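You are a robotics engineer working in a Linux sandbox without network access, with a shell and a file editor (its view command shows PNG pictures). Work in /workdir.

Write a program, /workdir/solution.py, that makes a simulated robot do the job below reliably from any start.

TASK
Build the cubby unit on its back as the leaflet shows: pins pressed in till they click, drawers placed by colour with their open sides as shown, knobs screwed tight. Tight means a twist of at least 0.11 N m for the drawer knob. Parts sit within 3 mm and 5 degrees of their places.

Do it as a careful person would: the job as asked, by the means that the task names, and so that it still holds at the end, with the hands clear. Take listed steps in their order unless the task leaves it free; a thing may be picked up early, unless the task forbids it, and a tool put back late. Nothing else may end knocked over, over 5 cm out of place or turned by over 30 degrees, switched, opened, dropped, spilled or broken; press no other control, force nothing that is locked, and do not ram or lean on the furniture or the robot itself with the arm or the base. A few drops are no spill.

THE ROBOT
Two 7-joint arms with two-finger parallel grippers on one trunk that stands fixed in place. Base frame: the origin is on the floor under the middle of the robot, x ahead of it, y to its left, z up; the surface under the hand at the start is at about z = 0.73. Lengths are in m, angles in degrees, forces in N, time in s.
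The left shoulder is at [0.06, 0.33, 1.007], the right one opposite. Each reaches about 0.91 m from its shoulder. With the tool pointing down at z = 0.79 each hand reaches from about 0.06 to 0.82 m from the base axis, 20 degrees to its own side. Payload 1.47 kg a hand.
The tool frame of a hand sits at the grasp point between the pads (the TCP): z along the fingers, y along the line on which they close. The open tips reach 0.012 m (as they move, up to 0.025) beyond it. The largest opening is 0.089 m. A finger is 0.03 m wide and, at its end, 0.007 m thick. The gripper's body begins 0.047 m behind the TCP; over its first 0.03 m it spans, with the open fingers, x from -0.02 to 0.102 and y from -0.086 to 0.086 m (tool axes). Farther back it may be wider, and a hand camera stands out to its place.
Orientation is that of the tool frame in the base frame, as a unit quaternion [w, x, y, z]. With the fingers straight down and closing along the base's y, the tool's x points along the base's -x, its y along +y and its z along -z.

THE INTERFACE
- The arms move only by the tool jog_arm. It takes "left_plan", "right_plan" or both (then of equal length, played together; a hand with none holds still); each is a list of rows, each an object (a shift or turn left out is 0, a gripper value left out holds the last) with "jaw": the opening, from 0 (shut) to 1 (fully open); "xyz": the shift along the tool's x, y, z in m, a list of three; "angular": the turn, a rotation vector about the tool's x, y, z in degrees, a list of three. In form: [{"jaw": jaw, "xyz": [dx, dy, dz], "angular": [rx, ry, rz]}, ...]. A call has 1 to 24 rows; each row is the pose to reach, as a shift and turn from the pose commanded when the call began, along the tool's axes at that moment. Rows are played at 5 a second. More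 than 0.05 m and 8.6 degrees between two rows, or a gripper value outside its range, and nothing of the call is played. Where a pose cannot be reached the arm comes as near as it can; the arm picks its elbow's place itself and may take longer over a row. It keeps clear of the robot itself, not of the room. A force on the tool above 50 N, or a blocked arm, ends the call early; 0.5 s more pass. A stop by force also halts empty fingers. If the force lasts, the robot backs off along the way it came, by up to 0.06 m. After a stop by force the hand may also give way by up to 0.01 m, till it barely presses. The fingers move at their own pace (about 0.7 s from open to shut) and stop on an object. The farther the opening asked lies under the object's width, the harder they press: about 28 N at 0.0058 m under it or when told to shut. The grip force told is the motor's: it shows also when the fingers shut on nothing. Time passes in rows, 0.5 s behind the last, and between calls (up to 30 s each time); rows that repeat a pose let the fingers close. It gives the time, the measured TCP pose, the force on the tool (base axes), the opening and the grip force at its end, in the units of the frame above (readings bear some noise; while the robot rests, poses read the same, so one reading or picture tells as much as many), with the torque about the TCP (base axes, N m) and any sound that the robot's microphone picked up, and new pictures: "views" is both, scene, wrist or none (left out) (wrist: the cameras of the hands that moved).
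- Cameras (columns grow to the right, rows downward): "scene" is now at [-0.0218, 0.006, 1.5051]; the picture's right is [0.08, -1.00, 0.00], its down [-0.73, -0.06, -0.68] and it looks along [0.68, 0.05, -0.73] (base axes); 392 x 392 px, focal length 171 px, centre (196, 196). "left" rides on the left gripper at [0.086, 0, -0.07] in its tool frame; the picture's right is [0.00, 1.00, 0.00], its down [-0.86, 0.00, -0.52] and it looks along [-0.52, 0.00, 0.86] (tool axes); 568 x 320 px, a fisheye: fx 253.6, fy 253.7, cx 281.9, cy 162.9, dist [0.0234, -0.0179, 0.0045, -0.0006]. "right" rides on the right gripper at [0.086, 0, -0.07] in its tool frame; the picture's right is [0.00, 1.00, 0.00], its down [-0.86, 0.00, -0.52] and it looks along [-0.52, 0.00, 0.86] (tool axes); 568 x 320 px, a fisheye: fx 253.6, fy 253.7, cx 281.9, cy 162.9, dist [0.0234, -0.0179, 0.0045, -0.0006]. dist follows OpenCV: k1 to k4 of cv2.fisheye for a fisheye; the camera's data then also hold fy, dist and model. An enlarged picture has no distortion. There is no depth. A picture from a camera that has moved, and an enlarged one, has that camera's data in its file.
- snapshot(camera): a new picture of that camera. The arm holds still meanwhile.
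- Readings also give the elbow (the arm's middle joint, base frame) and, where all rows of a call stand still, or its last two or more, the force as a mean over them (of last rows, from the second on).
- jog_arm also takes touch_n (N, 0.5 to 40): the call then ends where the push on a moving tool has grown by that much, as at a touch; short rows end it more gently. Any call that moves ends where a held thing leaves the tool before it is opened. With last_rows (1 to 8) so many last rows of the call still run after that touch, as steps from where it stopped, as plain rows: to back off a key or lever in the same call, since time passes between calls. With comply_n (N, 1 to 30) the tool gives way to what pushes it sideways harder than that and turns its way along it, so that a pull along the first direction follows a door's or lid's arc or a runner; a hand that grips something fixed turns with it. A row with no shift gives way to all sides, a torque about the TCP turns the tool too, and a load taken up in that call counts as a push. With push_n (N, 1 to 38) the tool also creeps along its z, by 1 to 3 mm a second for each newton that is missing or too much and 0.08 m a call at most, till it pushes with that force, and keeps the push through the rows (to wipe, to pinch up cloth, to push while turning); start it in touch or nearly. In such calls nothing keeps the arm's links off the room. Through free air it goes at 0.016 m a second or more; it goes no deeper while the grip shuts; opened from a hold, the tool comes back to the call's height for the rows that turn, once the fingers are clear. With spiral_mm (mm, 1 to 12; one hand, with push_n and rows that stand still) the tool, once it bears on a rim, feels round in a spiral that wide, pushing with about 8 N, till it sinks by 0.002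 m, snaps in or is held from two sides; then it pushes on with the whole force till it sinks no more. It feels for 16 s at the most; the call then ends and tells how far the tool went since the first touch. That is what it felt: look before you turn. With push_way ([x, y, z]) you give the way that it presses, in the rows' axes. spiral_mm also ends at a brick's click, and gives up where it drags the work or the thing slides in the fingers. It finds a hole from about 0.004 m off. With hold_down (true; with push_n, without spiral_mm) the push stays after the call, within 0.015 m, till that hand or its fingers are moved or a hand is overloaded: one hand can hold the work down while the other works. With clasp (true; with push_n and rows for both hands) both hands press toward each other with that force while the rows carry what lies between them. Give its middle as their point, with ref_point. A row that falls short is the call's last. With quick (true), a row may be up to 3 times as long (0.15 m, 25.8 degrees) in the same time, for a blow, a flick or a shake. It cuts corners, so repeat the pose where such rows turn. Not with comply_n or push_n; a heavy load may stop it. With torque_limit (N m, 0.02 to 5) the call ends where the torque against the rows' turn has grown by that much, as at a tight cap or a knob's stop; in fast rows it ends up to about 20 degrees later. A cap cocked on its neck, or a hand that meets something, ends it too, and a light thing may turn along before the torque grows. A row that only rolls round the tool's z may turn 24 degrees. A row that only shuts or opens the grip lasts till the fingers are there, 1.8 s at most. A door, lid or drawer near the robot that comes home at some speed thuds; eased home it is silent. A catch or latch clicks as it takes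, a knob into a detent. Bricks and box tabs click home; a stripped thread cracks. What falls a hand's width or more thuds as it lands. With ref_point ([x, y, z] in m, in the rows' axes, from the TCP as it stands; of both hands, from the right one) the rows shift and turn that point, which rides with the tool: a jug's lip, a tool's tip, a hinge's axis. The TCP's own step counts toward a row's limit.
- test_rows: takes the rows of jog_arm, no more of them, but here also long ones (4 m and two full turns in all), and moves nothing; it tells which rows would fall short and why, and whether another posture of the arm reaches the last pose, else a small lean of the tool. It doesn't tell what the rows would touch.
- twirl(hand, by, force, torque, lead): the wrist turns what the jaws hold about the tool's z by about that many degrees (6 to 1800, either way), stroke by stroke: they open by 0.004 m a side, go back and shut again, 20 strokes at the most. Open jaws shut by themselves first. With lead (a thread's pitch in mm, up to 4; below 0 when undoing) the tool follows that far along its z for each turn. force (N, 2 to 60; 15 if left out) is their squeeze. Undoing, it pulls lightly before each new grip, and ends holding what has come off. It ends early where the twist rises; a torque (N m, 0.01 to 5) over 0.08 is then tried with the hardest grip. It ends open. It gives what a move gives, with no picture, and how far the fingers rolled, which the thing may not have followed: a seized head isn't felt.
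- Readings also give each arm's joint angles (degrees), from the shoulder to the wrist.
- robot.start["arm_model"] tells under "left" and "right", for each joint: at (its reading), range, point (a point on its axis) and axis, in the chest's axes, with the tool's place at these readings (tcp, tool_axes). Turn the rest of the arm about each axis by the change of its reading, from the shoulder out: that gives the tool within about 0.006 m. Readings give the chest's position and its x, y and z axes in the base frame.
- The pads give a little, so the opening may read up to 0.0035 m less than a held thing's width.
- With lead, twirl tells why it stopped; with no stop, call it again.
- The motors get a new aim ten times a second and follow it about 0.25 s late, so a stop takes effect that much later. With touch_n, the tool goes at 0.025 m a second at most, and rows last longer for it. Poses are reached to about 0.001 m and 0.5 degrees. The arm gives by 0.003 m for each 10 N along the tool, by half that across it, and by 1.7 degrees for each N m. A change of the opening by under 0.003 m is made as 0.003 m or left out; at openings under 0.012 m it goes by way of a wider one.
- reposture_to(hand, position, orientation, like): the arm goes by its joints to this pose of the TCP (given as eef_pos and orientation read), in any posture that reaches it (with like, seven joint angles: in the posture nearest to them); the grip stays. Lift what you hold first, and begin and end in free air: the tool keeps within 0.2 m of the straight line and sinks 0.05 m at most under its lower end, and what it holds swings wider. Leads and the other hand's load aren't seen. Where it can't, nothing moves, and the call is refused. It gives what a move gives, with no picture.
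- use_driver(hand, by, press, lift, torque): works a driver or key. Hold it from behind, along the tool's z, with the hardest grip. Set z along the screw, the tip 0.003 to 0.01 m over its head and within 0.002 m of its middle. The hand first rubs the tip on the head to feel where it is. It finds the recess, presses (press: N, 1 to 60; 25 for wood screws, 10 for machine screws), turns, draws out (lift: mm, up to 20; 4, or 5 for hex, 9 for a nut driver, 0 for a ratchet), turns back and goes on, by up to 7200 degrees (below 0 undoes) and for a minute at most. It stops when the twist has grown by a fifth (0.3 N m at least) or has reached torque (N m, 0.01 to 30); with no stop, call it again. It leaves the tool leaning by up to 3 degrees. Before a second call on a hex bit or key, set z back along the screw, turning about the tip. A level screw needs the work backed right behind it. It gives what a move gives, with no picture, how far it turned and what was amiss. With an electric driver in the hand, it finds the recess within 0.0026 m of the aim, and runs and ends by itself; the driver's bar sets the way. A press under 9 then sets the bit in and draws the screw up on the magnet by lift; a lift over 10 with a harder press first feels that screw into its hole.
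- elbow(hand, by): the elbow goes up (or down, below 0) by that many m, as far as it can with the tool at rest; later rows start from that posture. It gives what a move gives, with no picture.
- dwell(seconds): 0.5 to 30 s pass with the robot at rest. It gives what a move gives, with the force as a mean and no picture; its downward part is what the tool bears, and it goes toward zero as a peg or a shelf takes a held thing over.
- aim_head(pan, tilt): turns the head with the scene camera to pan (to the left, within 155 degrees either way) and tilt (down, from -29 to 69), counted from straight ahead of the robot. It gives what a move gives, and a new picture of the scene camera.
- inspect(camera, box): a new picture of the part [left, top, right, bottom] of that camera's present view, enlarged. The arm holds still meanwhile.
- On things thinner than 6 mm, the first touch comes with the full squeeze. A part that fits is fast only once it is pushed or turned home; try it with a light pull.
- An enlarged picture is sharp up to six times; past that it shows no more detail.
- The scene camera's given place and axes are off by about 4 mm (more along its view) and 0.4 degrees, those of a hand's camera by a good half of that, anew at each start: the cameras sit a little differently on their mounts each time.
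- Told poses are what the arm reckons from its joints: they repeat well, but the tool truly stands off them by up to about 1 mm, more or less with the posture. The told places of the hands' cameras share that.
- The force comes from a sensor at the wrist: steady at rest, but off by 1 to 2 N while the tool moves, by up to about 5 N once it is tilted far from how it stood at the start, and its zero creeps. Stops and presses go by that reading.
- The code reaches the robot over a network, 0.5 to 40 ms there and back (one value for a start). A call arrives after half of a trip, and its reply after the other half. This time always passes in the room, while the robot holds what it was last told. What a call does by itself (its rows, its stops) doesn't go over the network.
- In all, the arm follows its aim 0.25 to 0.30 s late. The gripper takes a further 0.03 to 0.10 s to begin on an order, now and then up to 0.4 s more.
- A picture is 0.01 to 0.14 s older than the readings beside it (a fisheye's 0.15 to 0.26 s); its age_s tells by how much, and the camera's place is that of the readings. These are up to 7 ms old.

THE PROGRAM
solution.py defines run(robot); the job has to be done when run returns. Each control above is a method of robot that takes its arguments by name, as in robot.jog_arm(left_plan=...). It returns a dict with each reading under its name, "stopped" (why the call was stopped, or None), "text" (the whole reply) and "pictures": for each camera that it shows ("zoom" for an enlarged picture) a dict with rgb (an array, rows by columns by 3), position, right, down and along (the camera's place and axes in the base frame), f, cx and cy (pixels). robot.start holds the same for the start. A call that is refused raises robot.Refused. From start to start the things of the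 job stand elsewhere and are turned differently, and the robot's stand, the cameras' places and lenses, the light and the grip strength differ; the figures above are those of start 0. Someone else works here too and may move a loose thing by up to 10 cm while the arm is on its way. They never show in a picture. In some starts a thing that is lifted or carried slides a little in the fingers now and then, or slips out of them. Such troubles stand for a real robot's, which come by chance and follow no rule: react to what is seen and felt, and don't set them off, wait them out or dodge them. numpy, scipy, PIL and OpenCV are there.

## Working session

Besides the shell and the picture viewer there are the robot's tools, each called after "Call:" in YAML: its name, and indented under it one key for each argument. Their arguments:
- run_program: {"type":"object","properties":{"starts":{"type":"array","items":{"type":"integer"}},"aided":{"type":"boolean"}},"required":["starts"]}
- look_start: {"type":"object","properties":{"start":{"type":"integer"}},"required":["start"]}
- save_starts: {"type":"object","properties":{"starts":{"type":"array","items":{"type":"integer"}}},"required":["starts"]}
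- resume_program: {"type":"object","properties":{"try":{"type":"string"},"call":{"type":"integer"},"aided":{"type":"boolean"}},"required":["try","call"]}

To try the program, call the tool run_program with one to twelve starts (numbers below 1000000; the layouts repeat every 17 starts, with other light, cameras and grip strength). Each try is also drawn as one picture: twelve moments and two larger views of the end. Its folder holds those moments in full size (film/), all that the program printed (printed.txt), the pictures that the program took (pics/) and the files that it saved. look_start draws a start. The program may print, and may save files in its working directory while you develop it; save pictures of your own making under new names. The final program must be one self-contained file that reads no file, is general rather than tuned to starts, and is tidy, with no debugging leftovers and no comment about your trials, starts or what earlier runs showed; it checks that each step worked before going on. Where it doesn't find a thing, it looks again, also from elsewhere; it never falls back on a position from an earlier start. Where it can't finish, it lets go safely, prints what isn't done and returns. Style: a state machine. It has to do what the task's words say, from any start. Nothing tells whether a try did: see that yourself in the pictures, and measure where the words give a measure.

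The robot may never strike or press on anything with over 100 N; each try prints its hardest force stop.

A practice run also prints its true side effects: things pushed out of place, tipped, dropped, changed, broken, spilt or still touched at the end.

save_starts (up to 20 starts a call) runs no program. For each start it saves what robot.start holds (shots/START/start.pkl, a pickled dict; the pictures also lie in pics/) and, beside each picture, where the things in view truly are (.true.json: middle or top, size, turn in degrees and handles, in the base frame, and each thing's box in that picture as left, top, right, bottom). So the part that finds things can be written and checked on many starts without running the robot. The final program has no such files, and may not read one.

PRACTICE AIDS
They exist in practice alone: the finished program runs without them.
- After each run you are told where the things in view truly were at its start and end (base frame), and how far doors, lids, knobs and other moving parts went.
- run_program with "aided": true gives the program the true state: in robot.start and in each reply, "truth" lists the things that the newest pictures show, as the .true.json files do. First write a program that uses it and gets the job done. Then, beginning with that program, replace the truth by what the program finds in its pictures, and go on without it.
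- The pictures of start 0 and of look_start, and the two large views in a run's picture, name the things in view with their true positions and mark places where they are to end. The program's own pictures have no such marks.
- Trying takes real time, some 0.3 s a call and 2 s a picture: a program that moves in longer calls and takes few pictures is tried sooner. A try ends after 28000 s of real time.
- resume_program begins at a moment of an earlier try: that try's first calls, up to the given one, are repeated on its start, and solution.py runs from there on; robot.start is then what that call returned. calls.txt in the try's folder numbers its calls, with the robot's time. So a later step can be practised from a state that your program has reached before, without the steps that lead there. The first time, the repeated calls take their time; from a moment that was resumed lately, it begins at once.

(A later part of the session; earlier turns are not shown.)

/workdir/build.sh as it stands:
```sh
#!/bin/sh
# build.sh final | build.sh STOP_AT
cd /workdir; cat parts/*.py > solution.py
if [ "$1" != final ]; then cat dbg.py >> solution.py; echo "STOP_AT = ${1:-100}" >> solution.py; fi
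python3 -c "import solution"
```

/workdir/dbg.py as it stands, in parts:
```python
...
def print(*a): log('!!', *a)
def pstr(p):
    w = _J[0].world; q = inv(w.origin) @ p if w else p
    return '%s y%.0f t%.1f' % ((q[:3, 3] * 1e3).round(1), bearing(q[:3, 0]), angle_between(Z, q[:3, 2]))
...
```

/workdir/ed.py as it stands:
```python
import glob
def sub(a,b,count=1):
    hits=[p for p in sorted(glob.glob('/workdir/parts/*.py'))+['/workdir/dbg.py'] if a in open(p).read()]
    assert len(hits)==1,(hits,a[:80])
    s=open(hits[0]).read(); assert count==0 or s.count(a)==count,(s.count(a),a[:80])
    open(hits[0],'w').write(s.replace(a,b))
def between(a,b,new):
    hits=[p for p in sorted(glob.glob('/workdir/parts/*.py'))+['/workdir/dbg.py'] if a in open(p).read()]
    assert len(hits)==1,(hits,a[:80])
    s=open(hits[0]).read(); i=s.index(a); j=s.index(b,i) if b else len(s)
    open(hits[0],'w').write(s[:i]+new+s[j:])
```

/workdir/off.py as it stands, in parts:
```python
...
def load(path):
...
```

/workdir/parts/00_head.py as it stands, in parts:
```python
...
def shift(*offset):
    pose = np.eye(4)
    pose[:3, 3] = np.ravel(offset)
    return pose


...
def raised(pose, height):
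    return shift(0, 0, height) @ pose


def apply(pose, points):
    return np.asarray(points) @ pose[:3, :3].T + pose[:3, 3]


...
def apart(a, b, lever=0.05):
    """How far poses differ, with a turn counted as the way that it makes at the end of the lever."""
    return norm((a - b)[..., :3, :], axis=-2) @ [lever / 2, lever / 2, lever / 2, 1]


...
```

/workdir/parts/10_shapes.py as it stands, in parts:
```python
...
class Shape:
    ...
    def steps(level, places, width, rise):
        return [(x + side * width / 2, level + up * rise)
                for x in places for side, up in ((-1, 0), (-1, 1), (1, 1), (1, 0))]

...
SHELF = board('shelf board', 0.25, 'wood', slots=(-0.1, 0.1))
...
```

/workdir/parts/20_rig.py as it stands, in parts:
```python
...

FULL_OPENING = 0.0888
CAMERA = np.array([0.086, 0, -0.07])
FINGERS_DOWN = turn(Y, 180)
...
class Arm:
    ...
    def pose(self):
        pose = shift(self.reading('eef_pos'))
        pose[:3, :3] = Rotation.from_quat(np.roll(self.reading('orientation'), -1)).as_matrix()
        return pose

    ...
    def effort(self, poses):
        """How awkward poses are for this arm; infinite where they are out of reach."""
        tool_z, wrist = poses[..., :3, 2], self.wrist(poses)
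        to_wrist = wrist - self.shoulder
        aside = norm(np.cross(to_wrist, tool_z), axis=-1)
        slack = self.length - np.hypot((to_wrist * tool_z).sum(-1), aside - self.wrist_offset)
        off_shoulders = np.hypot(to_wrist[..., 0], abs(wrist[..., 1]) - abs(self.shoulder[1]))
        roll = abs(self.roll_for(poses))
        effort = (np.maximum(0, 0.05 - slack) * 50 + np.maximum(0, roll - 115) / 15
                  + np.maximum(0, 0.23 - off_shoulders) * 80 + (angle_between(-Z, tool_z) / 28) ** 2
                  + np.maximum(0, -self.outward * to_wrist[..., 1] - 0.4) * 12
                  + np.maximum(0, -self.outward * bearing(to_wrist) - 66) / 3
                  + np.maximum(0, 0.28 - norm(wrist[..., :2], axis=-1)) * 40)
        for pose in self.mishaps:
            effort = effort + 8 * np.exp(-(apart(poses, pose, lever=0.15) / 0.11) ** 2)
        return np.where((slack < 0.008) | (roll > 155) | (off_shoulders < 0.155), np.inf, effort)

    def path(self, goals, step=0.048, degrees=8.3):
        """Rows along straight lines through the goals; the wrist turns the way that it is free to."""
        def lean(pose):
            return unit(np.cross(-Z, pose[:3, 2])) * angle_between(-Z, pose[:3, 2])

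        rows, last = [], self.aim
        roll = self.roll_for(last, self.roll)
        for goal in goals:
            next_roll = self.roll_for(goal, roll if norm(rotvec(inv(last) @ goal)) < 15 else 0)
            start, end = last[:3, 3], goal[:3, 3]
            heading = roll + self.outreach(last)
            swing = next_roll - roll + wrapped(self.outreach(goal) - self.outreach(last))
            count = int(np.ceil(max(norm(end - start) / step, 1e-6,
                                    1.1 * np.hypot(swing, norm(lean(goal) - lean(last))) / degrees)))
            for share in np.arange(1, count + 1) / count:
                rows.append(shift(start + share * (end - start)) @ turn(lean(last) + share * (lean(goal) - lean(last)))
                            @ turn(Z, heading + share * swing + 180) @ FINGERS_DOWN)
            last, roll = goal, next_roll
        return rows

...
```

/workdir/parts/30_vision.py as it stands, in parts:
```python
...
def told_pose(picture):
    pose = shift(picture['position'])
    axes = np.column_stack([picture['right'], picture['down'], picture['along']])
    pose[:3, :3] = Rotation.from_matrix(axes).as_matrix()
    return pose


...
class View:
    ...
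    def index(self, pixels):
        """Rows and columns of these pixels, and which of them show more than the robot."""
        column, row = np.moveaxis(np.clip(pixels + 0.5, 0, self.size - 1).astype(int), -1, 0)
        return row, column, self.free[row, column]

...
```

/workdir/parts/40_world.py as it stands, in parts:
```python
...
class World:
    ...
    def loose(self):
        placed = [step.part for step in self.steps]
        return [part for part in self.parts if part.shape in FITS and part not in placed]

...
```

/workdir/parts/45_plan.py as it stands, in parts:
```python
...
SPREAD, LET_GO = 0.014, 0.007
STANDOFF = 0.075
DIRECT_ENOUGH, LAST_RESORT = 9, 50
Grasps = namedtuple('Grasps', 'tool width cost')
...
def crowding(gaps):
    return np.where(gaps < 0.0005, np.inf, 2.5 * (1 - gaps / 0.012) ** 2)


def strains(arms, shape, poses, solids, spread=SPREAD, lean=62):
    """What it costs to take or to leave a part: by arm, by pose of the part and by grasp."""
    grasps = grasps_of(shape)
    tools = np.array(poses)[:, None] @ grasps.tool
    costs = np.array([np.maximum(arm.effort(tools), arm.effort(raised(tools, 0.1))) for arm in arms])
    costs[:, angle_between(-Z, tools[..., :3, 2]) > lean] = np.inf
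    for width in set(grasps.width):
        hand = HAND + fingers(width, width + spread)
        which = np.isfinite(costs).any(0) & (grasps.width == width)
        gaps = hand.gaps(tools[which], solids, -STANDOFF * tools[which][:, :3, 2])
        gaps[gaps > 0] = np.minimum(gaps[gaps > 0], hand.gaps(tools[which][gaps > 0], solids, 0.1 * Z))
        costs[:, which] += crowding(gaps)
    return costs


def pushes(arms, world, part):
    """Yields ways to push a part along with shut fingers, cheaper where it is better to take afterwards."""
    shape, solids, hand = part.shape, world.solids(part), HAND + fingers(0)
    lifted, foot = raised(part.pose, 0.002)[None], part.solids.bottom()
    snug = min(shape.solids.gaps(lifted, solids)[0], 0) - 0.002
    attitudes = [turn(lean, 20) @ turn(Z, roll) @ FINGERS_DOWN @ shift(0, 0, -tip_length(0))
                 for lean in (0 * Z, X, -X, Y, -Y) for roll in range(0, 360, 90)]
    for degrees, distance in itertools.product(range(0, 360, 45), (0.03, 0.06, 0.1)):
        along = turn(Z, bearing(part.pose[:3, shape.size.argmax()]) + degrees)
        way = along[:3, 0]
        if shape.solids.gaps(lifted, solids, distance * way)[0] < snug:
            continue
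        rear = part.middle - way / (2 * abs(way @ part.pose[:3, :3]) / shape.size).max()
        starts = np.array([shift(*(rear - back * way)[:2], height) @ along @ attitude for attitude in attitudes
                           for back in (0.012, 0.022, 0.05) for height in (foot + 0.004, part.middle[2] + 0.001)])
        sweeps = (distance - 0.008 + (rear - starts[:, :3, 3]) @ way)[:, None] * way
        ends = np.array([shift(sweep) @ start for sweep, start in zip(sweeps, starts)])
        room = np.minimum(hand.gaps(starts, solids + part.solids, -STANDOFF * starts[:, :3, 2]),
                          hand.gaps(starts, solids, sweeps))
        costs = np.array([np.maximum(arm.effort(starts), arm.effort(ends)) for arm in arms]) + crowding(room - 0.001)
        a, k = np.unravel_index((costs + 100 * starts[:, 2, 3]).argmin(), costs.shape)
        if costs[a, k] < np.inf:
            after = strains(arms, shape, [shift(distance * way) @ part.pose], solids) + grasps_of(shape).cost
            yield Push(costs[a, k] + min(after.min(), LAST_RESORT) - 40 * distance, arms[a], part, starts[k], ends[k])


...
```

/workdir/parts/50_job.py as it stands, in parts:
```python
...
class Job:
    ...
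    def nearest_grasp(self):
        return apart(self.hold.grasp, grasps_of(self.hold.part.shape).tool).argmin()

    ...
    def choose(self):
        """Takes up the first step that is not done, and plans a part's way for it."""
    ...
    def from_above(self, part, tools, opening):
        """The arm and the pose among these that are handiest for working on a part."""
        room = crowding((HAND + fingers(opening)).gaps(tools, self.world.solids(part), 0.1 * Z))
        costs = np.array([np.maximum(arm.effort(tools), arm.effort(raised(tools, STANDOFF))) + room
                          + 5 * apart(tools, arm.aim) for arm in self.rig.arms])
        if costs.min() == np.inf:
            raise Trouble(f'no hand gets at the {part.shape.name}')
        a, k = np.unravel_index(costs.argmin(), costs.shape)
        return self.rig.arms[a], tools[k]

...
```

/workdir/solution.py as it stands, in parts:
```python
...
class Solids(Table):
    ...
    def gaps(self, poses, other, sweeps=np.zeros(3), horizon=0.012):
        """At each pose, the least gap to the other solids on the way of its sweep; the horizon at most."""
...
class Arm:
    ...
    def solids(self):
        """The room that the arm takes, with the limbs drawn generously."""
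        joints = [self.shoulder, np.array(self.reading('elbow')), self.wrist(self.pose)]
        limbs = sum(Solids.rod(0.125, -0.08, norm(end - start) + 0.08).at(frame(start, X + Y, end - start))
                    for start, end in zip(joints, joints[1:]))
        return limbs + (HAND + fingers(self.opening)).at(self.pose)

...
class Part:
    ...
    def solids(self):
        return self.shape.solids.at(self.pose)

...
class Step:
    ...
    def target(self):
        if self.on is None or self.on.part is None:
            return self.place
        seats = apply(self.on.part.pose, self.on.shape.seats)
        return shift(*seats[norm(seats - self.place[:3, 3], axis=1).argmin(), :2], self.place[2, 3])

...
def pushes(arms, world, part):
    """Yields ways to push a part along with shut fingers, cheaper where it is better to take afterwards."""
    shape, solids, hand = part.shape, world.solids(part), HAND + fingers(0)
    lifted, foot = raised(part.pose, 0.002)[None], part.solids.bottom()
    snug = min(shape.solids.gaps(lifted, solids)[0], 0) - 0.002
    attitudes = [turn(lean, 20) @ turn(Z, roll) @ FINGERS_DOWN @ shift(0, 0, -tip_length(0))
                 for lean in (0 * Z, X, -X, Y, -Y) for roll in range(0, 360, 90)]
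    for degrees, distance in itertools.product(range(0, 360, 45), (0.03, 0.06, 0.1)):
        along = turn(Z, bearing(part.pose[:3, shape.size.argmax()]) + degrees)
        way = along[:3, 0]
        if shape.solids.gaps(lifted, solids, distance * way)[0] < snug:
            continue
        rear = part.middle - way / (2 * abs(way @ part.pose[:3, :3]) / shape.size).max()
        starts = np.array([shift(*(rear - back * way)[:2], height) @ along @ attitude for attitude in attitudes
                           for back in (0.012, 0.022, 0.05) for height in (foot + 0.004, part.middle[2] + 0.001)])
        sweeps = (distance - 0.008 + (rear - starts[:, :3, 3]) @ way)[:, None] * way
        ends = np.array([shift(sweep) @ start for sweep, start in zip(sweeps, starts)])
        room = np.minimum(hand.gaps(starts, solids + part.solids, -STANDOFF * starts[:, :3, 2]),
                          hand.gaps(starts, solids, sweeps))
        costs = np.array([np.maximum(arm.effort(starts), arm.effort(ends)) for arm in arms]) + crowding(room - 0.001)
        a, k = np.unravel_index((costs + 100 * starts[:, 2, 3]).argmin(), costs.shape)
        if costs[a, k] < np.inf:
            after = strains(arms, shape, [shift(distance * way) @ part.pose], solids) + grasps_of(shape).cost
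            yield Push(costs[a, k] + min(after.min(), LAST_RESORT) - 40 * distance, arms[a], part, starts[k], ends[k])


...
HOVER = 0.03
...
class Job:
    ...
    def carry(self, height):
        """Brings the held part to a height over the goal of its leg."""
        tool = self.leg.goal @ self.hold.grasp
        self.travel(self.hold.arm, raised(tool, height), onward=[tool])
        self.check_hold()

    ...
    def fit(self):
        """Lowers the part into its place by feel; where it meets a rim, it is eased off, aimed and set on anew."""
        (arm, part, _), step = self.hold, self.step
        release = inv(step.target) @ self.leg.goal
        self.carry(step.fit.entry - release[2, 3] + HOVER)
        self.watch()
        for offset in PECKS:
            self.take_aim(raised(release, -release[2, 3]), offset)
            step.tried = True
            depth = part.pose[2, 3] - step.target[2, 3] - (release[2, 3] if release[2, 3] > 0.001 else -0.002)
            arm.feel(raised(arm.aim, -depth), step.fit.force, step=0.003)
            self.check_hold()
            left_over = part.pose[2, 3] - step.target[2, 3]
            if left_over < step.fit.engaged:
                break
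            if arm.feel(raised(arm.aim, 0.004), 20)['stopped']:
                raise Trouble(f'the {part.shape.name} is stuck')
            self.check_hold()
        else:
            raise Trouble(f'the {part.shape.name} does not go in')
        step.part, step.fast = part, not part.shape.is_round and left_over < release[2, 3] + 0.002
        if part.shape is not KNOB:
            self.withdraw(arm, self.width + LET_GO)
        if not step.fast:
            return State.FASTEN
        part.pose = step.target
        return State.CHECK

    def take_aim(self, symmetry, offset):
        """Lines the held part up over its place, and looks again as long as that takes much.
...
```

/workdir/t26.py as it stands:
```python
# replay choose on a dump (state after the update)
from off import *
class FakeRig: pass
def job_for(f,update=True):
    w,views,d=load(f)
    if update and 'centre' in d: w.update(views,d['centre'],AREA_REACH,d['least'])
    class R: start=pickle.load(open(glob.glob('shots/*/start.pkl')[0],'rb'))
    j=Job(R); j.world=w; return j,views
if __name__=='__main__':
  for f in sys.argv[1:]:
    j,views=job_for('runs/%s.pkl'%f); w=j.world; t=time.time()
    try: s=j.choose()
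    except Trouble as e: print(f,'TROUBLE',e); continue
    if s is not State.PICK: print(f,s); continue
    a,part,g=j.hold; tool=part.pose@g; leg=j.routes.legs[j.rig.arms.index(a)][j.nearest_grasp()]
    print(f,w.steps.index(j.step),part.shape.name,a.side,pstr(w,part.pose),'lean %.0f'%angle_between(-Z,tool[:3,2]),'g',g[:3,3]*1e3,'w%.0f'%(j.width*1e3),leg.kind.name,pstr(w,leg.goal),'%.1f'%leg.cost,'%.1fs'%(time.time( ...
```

```bash
cd /workdir; cut -c1-190 runs/036_start79/log.txt; ls runs/036_start79/u*
```

```text
 479.0 !! CHOOSE: there is no shelf board that a hand can take
 479.0 RECOVER #0
 479.0 SURVEY #0
 492.9    #9 reposture_to {'like': [3.0911771020305907, 0.0, 0.0, 110.0, 0.0, 70.0, 0.07330543883475116]}  [] tcp [ 93.3 297.6 299.2] w88.8 [3.3, 30.3, -0.4, 62.0, 0.2, 85.7, -0.1]
 500.3   update [0, 1, 2, 3] [ 67.  300.   19.9] y-0 t0.0 cpu 1 missing {}
 500.3   update [0, 1, 2, 3] [ 67.  300.   19.9] y-0 t0.0 cpu 3 missing {}
 500.3     + shelf board 0.63 [ 83.5 299.7  52.3] y-90 t28.6 ERR[-0.6 -0.8  0.5] ty-90.0 tt28
 500.3     + shelf board 0.60 [ 95.6 300.3  58. ] y-90 t0.0 ERR[ 2.2 -0.1 -0.1] ty-90.0 tt4
 520.9    #27 reposture_to {'like': [22.897159132715434, 0.0, 0.0, 110.0, 0.0, 70.0, 101.06271791255178]}  [] tcp [ 13.4 -63.8 340.1] w88.8 [19.5, 28.1, 5.4, 59.1, 5.4, 91.4, 102.5]
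 524.1   update [4, 5, 6, 7] [ 0.  0. 60.] y-0 t0.0 cpu 1 missing {}
 524.1 PUSH shelf board [ 83.5 299.7  52.3] y-90 t28.6 left [ 58.6 152.7  45.4] y-90 t160.0 > [ 58.5 266.7  45.4] y-90 t160.0 10.4 cpu 0.5
 524.1 SHOVE #30
 541.1 SURVEY #38
 556.2   update [8, 9, 10, 11] [ 66.6 413.7  19.9] y-0 t0.0 cpu 1 missing {}
 556.2   update [8, 9, 10, 11] [ 66.6 413.7  19.9] y-0 t0.0 cpu 3 missing {}
 556.2     + shelf board 0.61 [ 84.3 406.8  51.3] y-90 t29.3 ERR[-0.5 -0.7 -0.2] ty-90.0 tt28
 577.6   update [12, 13, 14, 15] [ 0.  0. 60.] y-0 t0.0 cpu 1 missing {}
 577.6 STEP 3 shelf board left [ 95.6 300.7  58. ] y-90 t0.0 lean 0 roll 99 g [ 64.    0.  -15.1] w12 FIT 1.0 cpu 0.2
 577.6 PICK #64
 582.2   confirm shelf board [16] True 0.67>0.78 d [ 0.6 -2.1  0.1] rot 0.0 [ 96.2 298.6  58. ] y-90 t0.0 ERR[ 2.9 -2.8  0. ] ty-90.0 tt5
 590.5   leg FIT [ 0.  0. 70.] y90 t0.0 1.0
 590.5 FIT #73
 600.6   align [1.1 0.1] 0.07 aside [ 0.5 -0.7 -0.9] eye [-129. -228.  255.]
 600.6   confirm shelf board [17, 18] True 0.52>0.56 d [-1.  -2.1  0.1] rot 0.3 [ -1.1  -3.1 171. ] y90 t0.1 ERR[-0.4 -0.7 -0.1] ty90.0 tt0
 611.5   align [0.5 0.4] -0.08 aside [ 1.4  0.  -0.7] eye [-129. -228.  255.]
 611.5   confirm shelf board [19, 20] True 0.66>0.66 d [0.  0.2 0.2] rot 0.0 [ 0.   0.2 70.2] y90 t0.0 ERR[0.2 0.  0.1] ty90.0 tt0
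 611.5 STEP 4 shelf board left [ 82.7 406.2  51.3] y-90 t29.4 lean 52 roll 84 g [-20.3   0.   -5.3] w12 FIT 3.1 cpu 0.6
 611.5 PICK #87
 616.3    #90 test_rows {} left hand would fall short: row 6, 7 (row 6: the arm is stretched; short by 0.033 m and 19.0 degrees; another posture of the arm reaches the last pose) [] tcp [  0
 618.2    #92 reposture_to {'like': [26.298651354431748, 0.0, 0.0, 110.0, 0.0, 70.0, -63.760348591410406]}  [] tcp [  0.6  67.2 168.9] w19.1 [25.7, 25.8, 0.8, 89.8, -0.2, 64.4, -63.6]
 618.2    #93 test_rows {} left hand would fall short: row 6, 7 (row 6: the arm is stretched; short by 0.033 m and 19.0 degrees; another posture of the arm reaches the last pose) [] tcp [  0
 618.2    #96 test_rows {} left hand would fall short: row 6, 7 (row 6: the arm is stretched; short by 0.033 m and 19.0 degrees; another posture of the arm reaches the last pose) [] tcp [  0
 618.2 !! PICK: the left arm cannot get there
 618.2 RECOVER #96
 618.2 STEP 4 shelf board left [ 82.7 406.2  51.3] y-90 t29.4 lean 52 roll 82 g [-49.3   0.   -5.3] w12 FIT 3.1 cpu 0.7
 618.2 PICK #96
 618.2    #97 test_rows {} left hand would fall short: row 6, 7 (row 6: the arm is stretched; short by 0.02 m and 11.0 degrees; another posture of the arm reaches the last pose) [] tcp [  0.
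 620.6    #99 reposture_to {'like': [26.30382228602905, 0.0, 0.0, 110.0, 0.0, 70.0, -63.69617771397097]}  [] tcp [  0.6  67.3 168.6] w19.1 [25.7, 25.8, 0.7, 89.8, -0.1, 64.4, -63.6]
 620.6    #100 test_rows {} left hand would fall short: row 6, 7 (row 6: the arm is stretched; short by 0.021 m and 11.0 degrees; another posture of the arm reaches the last pose) [] tcp [  
 620.6    #103 test_rows {} left hand would fall short: row 6, 7 (row 6: the arm is stretched; short by 0.021 m and 11.0 degrees; another posture of the arm reaches the last pose) [] tcp [  
 620.6 !! PICK: the left arm cannot get there
 620.6 RECOVER #103
 620.6 STEP 4 shelf board left [ 82.7 406.2  51.3] y-90 t29.4 lean 52 roll 82 g [-49.3   0.   -5.3] w12 FIT 3.1 cpu 0.8
 620.6 PICK #103
 620.6    #104 test_rows {} left hand would fall short: row 6, 7 (row 6: the arm is stretched; short by 0.021 m and 11.0 degrees; another posture of the arm reaches the last pose) [] tcp [  
 623.0    #106 reposture_to {'like': [26.265316761158324, 0.0, 0.0, 110.0, 0.0, 70.0, -63.73468323884168]}  [] tcp [  0.6  67.3 168.6] w19.1 [25.7, 25.8, 0.7, 89.8, -0.1, 64.4, -63.6]
 623.0    #107 test_rows {} left hand would fall short: row 6, 7 (row 6: the arm is stretched; short by 0.022 m and 12.0 degrees; another posture of the arm reaches the last pose) [] tcp [  
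 623.0    #110 test_rows {} left hand would fall short: row 6, 7 (row 6: the arm is stretched; short by 0.022 m and 12.0 degrees; another posture of the arm reaches the last pose) [] tcp [  
 623.0 !! PICK: the left arm cannot get there
 623.0 RECOVER #110
 623.0 STEP 4 shelf board left [ 82.7 406.2  51.3] y-90 t29.4 lean 52 roll 82 g [-49.3   0.   -5.3] w12 FIT 3.1 cpu 1.5
 623.0 PICK #110
 623.0    #111 test_rows {} left hand would fall short: row 6, 7 (row 6: the arm is stretched; short by 0.022 m and 12.0 degrees; another posture of the arm reaches the last pose) [] tcp [  
 626.2    #113 reposture_to {'like': [26.265316761158324, 0.0, 0.0, 110.0, 0.0, 70.0, -63.73468323884168]}  [] tcp [  0.5  67.2 168.6] w19.1 [25.7, 25.8, 0.7, 89.8, -0.1, 64.4, -63.6]
 626.2    #114 test_rows {} left hand would fall short: row 6, 7 (row 6: the arm is stretched; short by 0.022 m and 12.0 degrees; another posture of the arm reaches the last pose) [] tcp [  
 626.2    #117 test_rows {} left hand would fall short: row 6, 7 (row 6: the arm is stretched; short by 0.022 m and 12.0 degrees; another posture of the arm reaches the last pose) [] tcp [  
 626.2 !! PICK: the left arm cannot get there
 626.2 RECOVER #117
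 626.2 STEP 4 shelf board left [ 82.7 406.2  51.3] y-90 t29.4 lean 52 roll 82 g [-49.3   0.   -5.3] w12 FIT 3.1 cpu 1.6
 626.2 PICK #117
 626.2    #118 test_rows {} left hand would fall short: row 6, 7 (row 6: the arm is stretched; short by 0.022 m and 12.0 degrees; another posture of the arm reaches the last pose) [] tcp [  
 629.5    #120 reposture_to {'like': [26.278241599690947, 0.0, 0.0, 110.0, 0.0, 70.0, -63.72175840030907]}  [] tcp [  0.6  67.3 168.6] w19.1 [25.7, 25.8, 0.7, 89.8, -0.1, 64.4, -63.6]
 629.5    #121 test_rows {} left hand would fall short: row 6, 7 (row 6: the arm is stretched; short by 0.022 m and 12.0 degrees; another posture of the arm reaches the last pose) [] tcp [  
 629.5    #124 test_rows {} left hand would fall short: row 6, 7 (row 6: the arm is stretched; short by 0.022 m and 12.0 degrees; another posture of the arm reaches the last pose) [] tcp [  
 629.5 !! PICK: the left arm cannot get there
 629.5 RECOVER #124
 629.5 STEP 4 shelf board left [ 82.7 406.2  51.3] y-90 t29.4 lean 52 roll 82 g [-49.3   0.   -5.3] w12 FIT 3.1 cpu 1.6
 629.5 PICK #124
 629.5    #125 test_rows {} left hand would fall short: row 6, 7 (row 6: the arm is stretched; short by 0.022 m and 12.0 degrees; another posture of the arm reaches the last pose) [] tcp [  
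 632.7    #127 reposture_to {'like': [26.265316761158324, 0.0, 0.0, 110.0, 0.0, 70.0, -63.73468323884168]}  [] tcp [  0.6  67.2 168.6] w19.1 [25.7, 25.8, 0.7, 89.8, -0.1, 64.4, -63.6]
 632.7    #128 test_rows {} left hand would fall short: row 6, 7 (row 6: the arm is stretched; short by 0.022 m and 12.0 degrees; another posture of the arm reaches the last pose) [] tcp [  
 632.7    #131 test_rows {} left hand would fall short: row 6, 7 (row 6: the arm is stretched; short by 0.022 m and 12.0 degrees; another posture of the arm reaches the last pose) [] tcp [  
 632.7 !! PICK: the left arm cannot get there
 632.7 RECOVER #131
 632.7 STEP 4 shelf board left [ 82.7 406.2  51.3] y-90 t29.4 lean 52 roll 82 g [-49.3   0.   -5.3] w12 FIT 3.1 cpu 1.5
 632.7 PICK #131
 632.7    #132 test_rows {} left hand would fall short: row 6, 7 (row 6: the arm is stretched; short by 0.022 m and 12.0 degrees; another posture of the arm reaches the last pose) [] tcp [  
 635.9    #134 reposture_to {'like': [26.273969642803028, 0.0, 0.0, 110.0, 0.0, 70.0, -63.72603035719699]}  [] tcp [  0.6  67.3 168.6] w19.1 [25.7, 25.8, 0.7, 89.8, -0.1, 64.4, -63.6]
 635.9    #135 test_rows {} left hand would fall short: row 6, 7 (row 6: the arm is stretched; short by 0.022 m and 12.0 degrees; another posture of the arm reaches the last pose) [] tcp [  
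 635.9    #138 test_rows {} left hand would fall short: row 6, 7 (row 6: the arm is stretched; short by 0.022 m and 12.0 degrees; another posture of the arm reaches the last pose) [] tcp [  
 635.9 !! PICK: the left arm cannot get there
 635.9 RECOVER #138
 635.9 STEP 4 shelf board left [ 82.7 406.2  51.3] y-90 t29.4 lean 52 roll 82 g [-49.3   0.   -5.3] w12 FIT 3.1 cpu 1.4
 635.9 PICK #138
 635.9    #139 test_rows {} left hand would fall short: row 6, 7 (row 6: the arm is stretched; short by 0.022 m and 12.0 degrees; another posture of the arm reaches the last pose) [] tcp [  
 639.0    #141 reposture_to {'like': [26.265316761158324, 0.0, 0.0, 110.0, 0.0, 70.0, -63.73468323884168]}  [] tcp [  0.6  67.3 168.6] w19.1 [25.7, 25.8, 0.7, 89.8, -0.1, 64.4, -63.6]
 639.0    #142 test_rows {} left hand would fall short: row 6, 7 (row 6: the arm is stretched; short by 0.022 m and 12.0 degrees; another posture of the arm reaches the last pose) [] tcp [  
 639.0    #145 test_rows {} left hand would fall short: row 6, 7 (row 6: the arm is stretched; short by 0.022 m and 12.0 degrees; another posture of the arm reaches the last pose) [] tcp [  
 639.0 !! PICK: the left arm cannot get there
 639.0 RECOVER #145
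 639.0 STEP 4 shelf board left [ 82.7 406.2  51.3] y-90 t29.4 lean 52 roll 82 g [-49.3   0.   -5.3] w12 FIT 3.1 cpu 1.3
 639.0 PICK #145
 639.0    #146 test_rows {} left hand would fall short: row 6, 7 (row 6: the arm is stretched; short by 0.022 m and 12.0 degrees; another posture of the arm reaches the last pose) [] tcp [  
 642.0    #148 reposture_to {'like': [26.265316761158324, 0.0, 0.0, 110.0, 0.0, 70.0, -63.73468323884168]}  [] tcp [  0.6  67.3 168.6] w19.1 [25.7, 25.8, 0.7, 89.8, -0.1, 64.4, -63.6]
 642.0    #149 test_rows {} left hand would fall short: row 6, 7 (row 6: the arm is stretched; short by 0.022 m and 12.0 degrees; another posture of the arm reaches the last pose) [] tcp [  
 642.0    #152 test_rows {} left hand would fall short: row 6, 7 (row 6: the arm is stretched; short by 0.022 m and 12.0 degrees; another posture of the arm reaches the last pose) [] tcp [  
 642.0 !! PICK: the left arm cannot get there
 642.0 RECOVER #152
 642.0 STEP 4 shelf board left [ 82.7 406.2  51.3] y-90 t29.4 lean 52 roll 82 g [-49.3   0.   -5.3] w12 FIT 3.1 cpu 1.3
 642.0 PICK #152
 642.0    #153 test_rows {} left hand would fall short: row 6, 7 (row 6: the arm is stretched; short by 0.022 m and 12.0 degrees; another posture of the arm reaches the last pose) [] tcp [  
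 645.0    #155 reposture_to {'like': [26.265316761158324, 0.0, 0.0, 110.0, 0.0, 70.0, -63.73468323884168]}  [] tcp [  0.6  67.3 168.6] w19.1 [25.7, 25.8, 0.7, 89.8, -0.1, 64.4, -63.6]
 645.0    #156 test_rows {} left hand would fall short: row 6, 7 (row 6: the arm is stretched; short by 0.022 m and 12.0 degrees; another posture of the arm reaches the last pose) [] tcp [  
 645.0    #159 test_rows {} left hand would fall short: row 6, 7 (row 6: the arm is stretched; short by 0.022 m and 12.0 degrees; another posture of the arm reaches the last pose) [] tcp [  
 645.0 !! PICK: the left arm cannot get there
 645.0 RECOVER #159
 645.0 STEP 4 shelf board left [ 82.7 406.2  51.3] y-90 t29.4 lean 52 roll 82 g [-49.3   0.   -5.3] w12 FIT 3.1 cpu 1.4
 645.0 PICK #159
 645.0    #160 test_rows {} left hand would fall short: row 6, 7 (row 6: the arm is stretched; short by 0.022 m and 12.0 degrees; another posture of the arm reaches the last pose) [] tcp [  
 648.1    #162 reposture_to {'like': [26.265316761158324, 0.0, 0.0, 110.0, 0.0, 70.0, -63.73468323884168]}  [] tcp [  0.6  67.3 168.6] w19.1 [25.7, 25.8, 0.7, 89.8, -0.1, 64.4, -63.6]
 648.1    #163 test_rows {} left hand would fall short: row 6, 7 (row 6: the arm is stretched; short by 0.022 m and 12.0 degrees; another posture of the arm reaches the last pose) [] tcp [  
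 648.1    #166 test_rows {} left hand would fall short: row 6, 7 (row 6: the arm is stretched; short by 0.022 m and 12.0 degrees; another posture of the arm reaches the last pose) [] tcp [  
 648.1 !! PICK: the left arm cannot get there
 648.1 RECOVER #166
 648.1 FINISH #166
 652.5 !! Not done: shelf board, locking pin, locking pin, locking pin, locking pin, divider, divider, divider, green drawer, blue drawer, yellow drawer, red drawer, knob, knob, knob, knob.
runs/036_start79/u000.pkl
runs/036_start79/u004.pkl
runs/036_start79/u008.pkl
runs/036_start79/u012.pkl
```

```bash
cd /workdir && cat > e3.py <<'EOF'
from ed import *
between('''        for pose in self.mishaps:
            effort = effort + 8''','''    def path(self''','''        blame = sum(np.exp(-(apart(poses, pose, lever=0.15) / 0.11) ** 2) for pose in self.mishaps)
        return np.where((slack < 0.008) | (roll > 155) | (off_shoulders < 0.155) | (blame > 2.5), np.inf,
                        effort + 8 * blame)

    def approach(self, poses):
        """The greatest effort on the way to these poses along the fingers, and up from them."""
        return np.max([self.effort(way) for way in (poses, poses @ shift(0, 0, -STANDOFF), raised(poses, 0.1))], 0)

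''')
sub('''    costs = np.array([np.maximum(arm.effort(tools), arm.effort(raised(tools, 0.1))) for arm in arms])
''','''    costs = np.array([arm.approach(tools) for arm in arms])
''')
sub('''        costs = np.array([np.maximum(arm.effort(starts), arm.effort(ends)) for arm in arms]) + crowding(room - 0.001)
''','''        costs = np.array([np.maximum(arm.approach(starts), arm.approach(ends)) for arm in arms]) + crowding(room)
''')
sub('''        costs = np.array([np.maximum(arm.effort(tools), arm.effort(raised(tools, STANDOFF))) + room
                          + 5 * apart(tools, arm.aim) for arm in self.rig.arms])
''','''        costs = np.array([arm.approach(tools) + room + 5 * apart(tools, arm.aim) for arm in self.rig.arms])
''')
sub('''STANDOFF = 0.075
''','')
sub('''FULL_OPENING = 0.0888
''','''FULL_OPENING, STANDOFF = 0.0888, 0.075
''')
EOF
python3 e3.py && cat > t39.py <<'EOF'
from t26 import *
j,views=job_for('runs/036_start79/u012.pkl'); w=j.world
s=w.steps[3]; p=next(p for p in w.loose() if p.shape is SHELF and p.pose[2,2]>.99); p.pose=s.target; s.part=p; s.fast=True
for k in range(2):
    try: print(j.choose())
    except Trouble as e: print(e); j,views=job_for('runs/036_start79/u012.pkl'); w=j.world; s=w.steps[3]; p=next(p for p in w.loose() if p.shape is SHELF and p.pose[2,2]>.99); p.pose=s.target; s.part=p; s.fast=True; w.steps[4].stumped=True; continue
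    if j.hold:
        a,part,g=j.hold; tool=part.pose@g; leg=j.routes.legs[j.rig.arms.index(a)][j.nearest_grasp()]
        print(a.side,pstr(w,tool),g[:3,3]*1e3,leg.kind,leg.cost, a.effort(tool), a.approach(tool))
    else: p=j.push; print(p.arm.side,pstr(w,p.start),'>',pstr(w,p.end),'%.1f'%p.cost)
EOF
python3 t39.py
```

```text
there is no shelf board that a hand can take
State.SHOVE
left [ 67.  231.8  46.1] y-90 t180.0 > [ 67.1 373.8  46.1] y-90 t180.0 10.5
```

```bash
cd /workdir && cat > t40.py <<'EOF'
from off import *
L=[]
for s in (72,79,0,3):
    st=pickle.load(open('shots/%d/start.pkl'%s,'rb')); p=st['pictures']['scene']
    T=told_pose(p); S=2.3; im=cv2.resize(p['rgb'][...,::-1].copy(),None,fx=S,fy=S,interpolation=cv2.INTER_CUBIC)
    for x in np.arange(0.1,1.21,.1):
        for y in np.arange(-1,1.01,.1):
            l=apply(inv(T),(x,y,.73)); u=(l[:2]/l[2]*p['f']+(p['cx'],p['cy']))*S
            big=abs(y*2-round(y*2))<.01 and abs(x*2-round(x*2))<.01
            cv2.circle(im,tuple(u.astype(int).tolist()),4 if big else 2,(0,0,255) if big else (255,255,0),-1)
    L.append(im[150:750])
cv2.imwrite('tmp/a.png',np.vstack([np.hstack(L[:2]),np.hstack(L[2:])]))
EOF
python3 t40.py
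```

```text
(no output)
```

View /workdir/tmp/a.png

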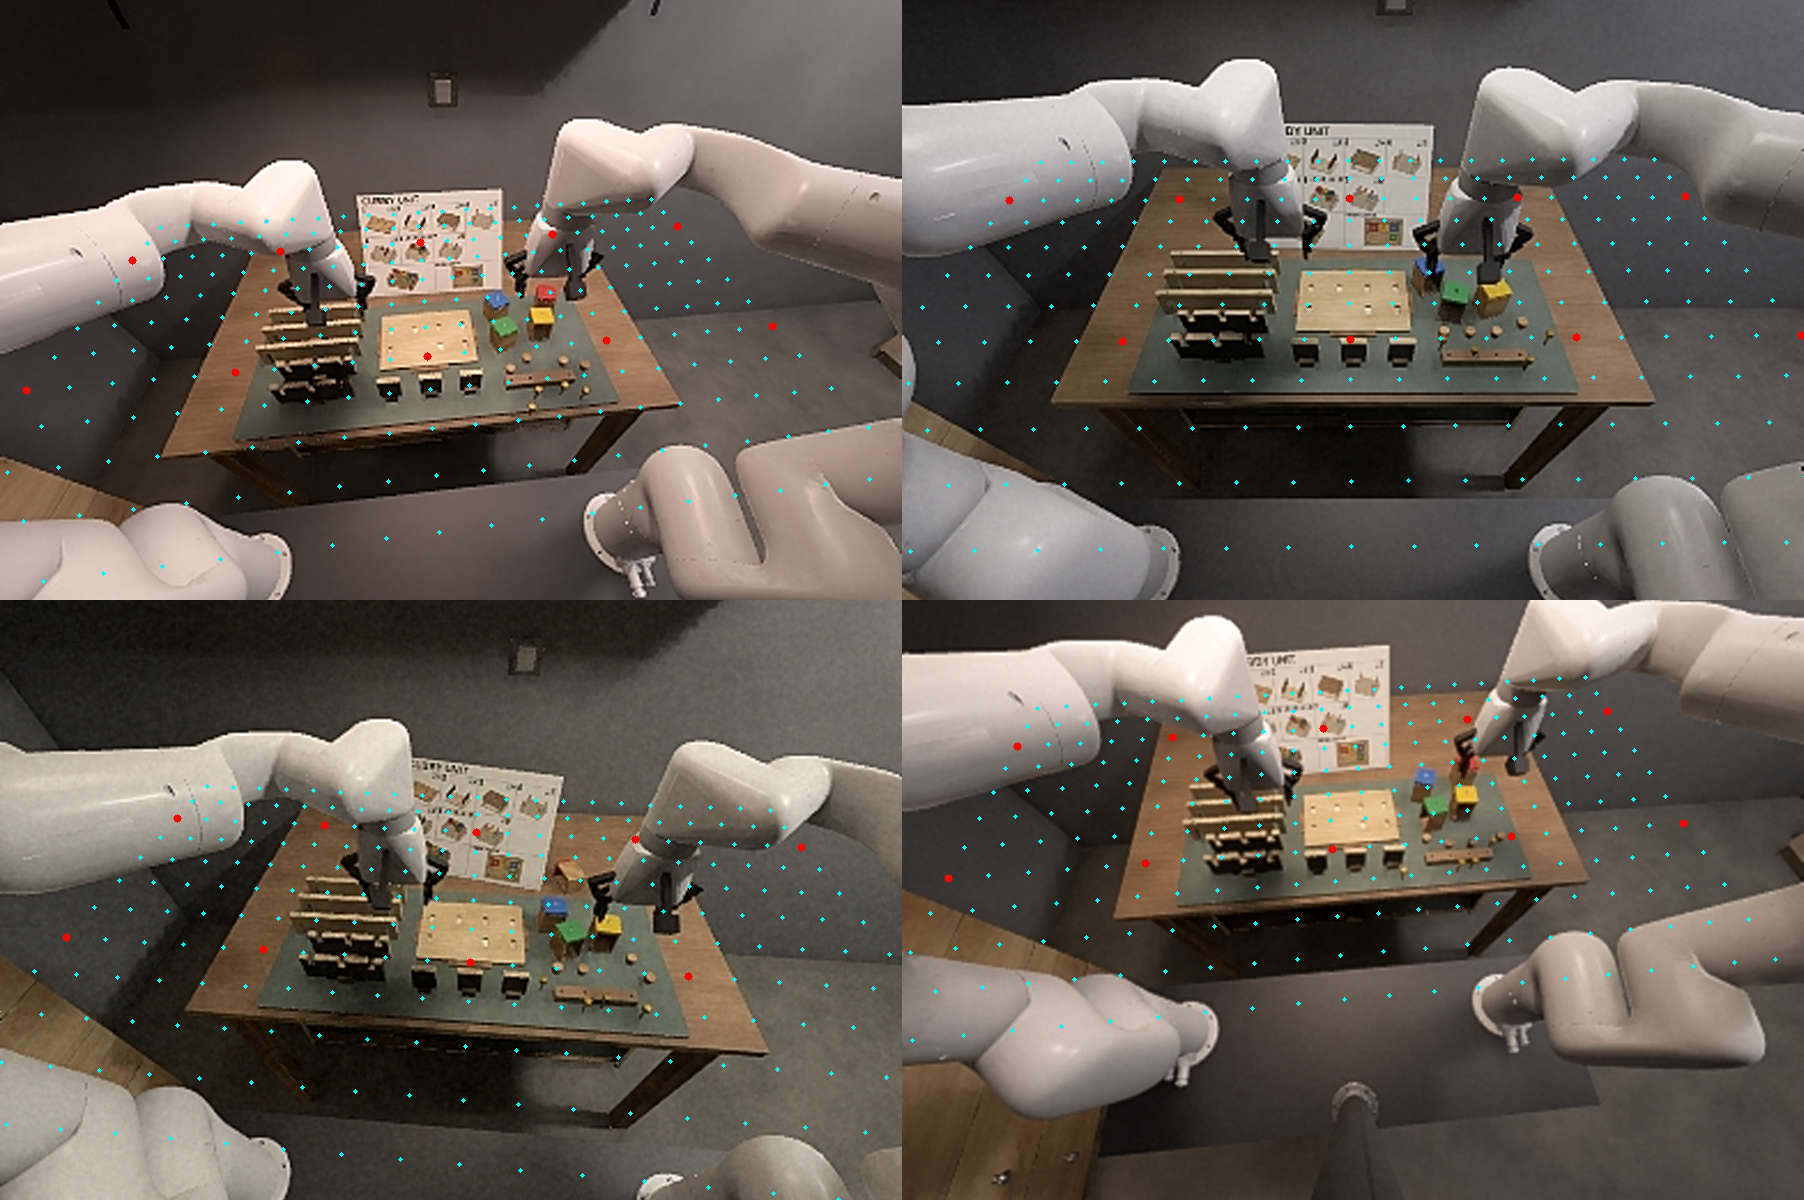

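```bash
cd /workdir && cat > e4.py <<'EOF'
from ed import *
sub('''        if shape.solids.gaps(lifted, solids, distance * way)[0] < snug:
            continue
''','''        x, y, _ = apply(inv(world.origin), part.middle + distance * way)
        off_table = way @ (part.middle - world.origin[:3, 3]) > 0 and (x < -0.19 or abs(y) > 0.46)
        if off_table or shape.solids.gaps(lifted, solids, distance * way)[0] < snug:
            continue
''')
sub('''        release = inv(step.target) @ self.leg.goal
        self.carry(step.fit.entry - release[2, 3] + HOVER)
''','''        rise = self.leg.goal[2, 3] - step.target[2, 3]
        symmetry = inv(step.target) @ raised(self.leg.goal, -rise)
        self.carry(step.fit.entry - rise + HOVER)
''')
sub('''self.take_aim(raised(release, -release[2, 3]), offset)''','''self.take_aim(symmetry, offset)''')
sub('''(release[2, 3] if release[2, 3] > 0.001 else -0.002)''','''(rise if rise > 0.001 else -0.002)''')
sub('''left_over < release[2, 3] + 0.002''','''left_over < rise + 0.002''')
EOF
python3 e4.py && python3 t39.py; ./build.sh 100; echo "DROPS = {'panel':.35,'board':.45,'pin':.12,'divider':.3,'drawer':.35,'knob':.2}; MAX_TROUBLES = 34; SEED = 5" >> solution.py
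```

```text
there is no shelf board that a hand can take
State.SHOVE
left [ 67.  231.8  46.1] y-90 t180.0 > [ 67.1 303.8  46.1] y-90 t180.0 13.9
```

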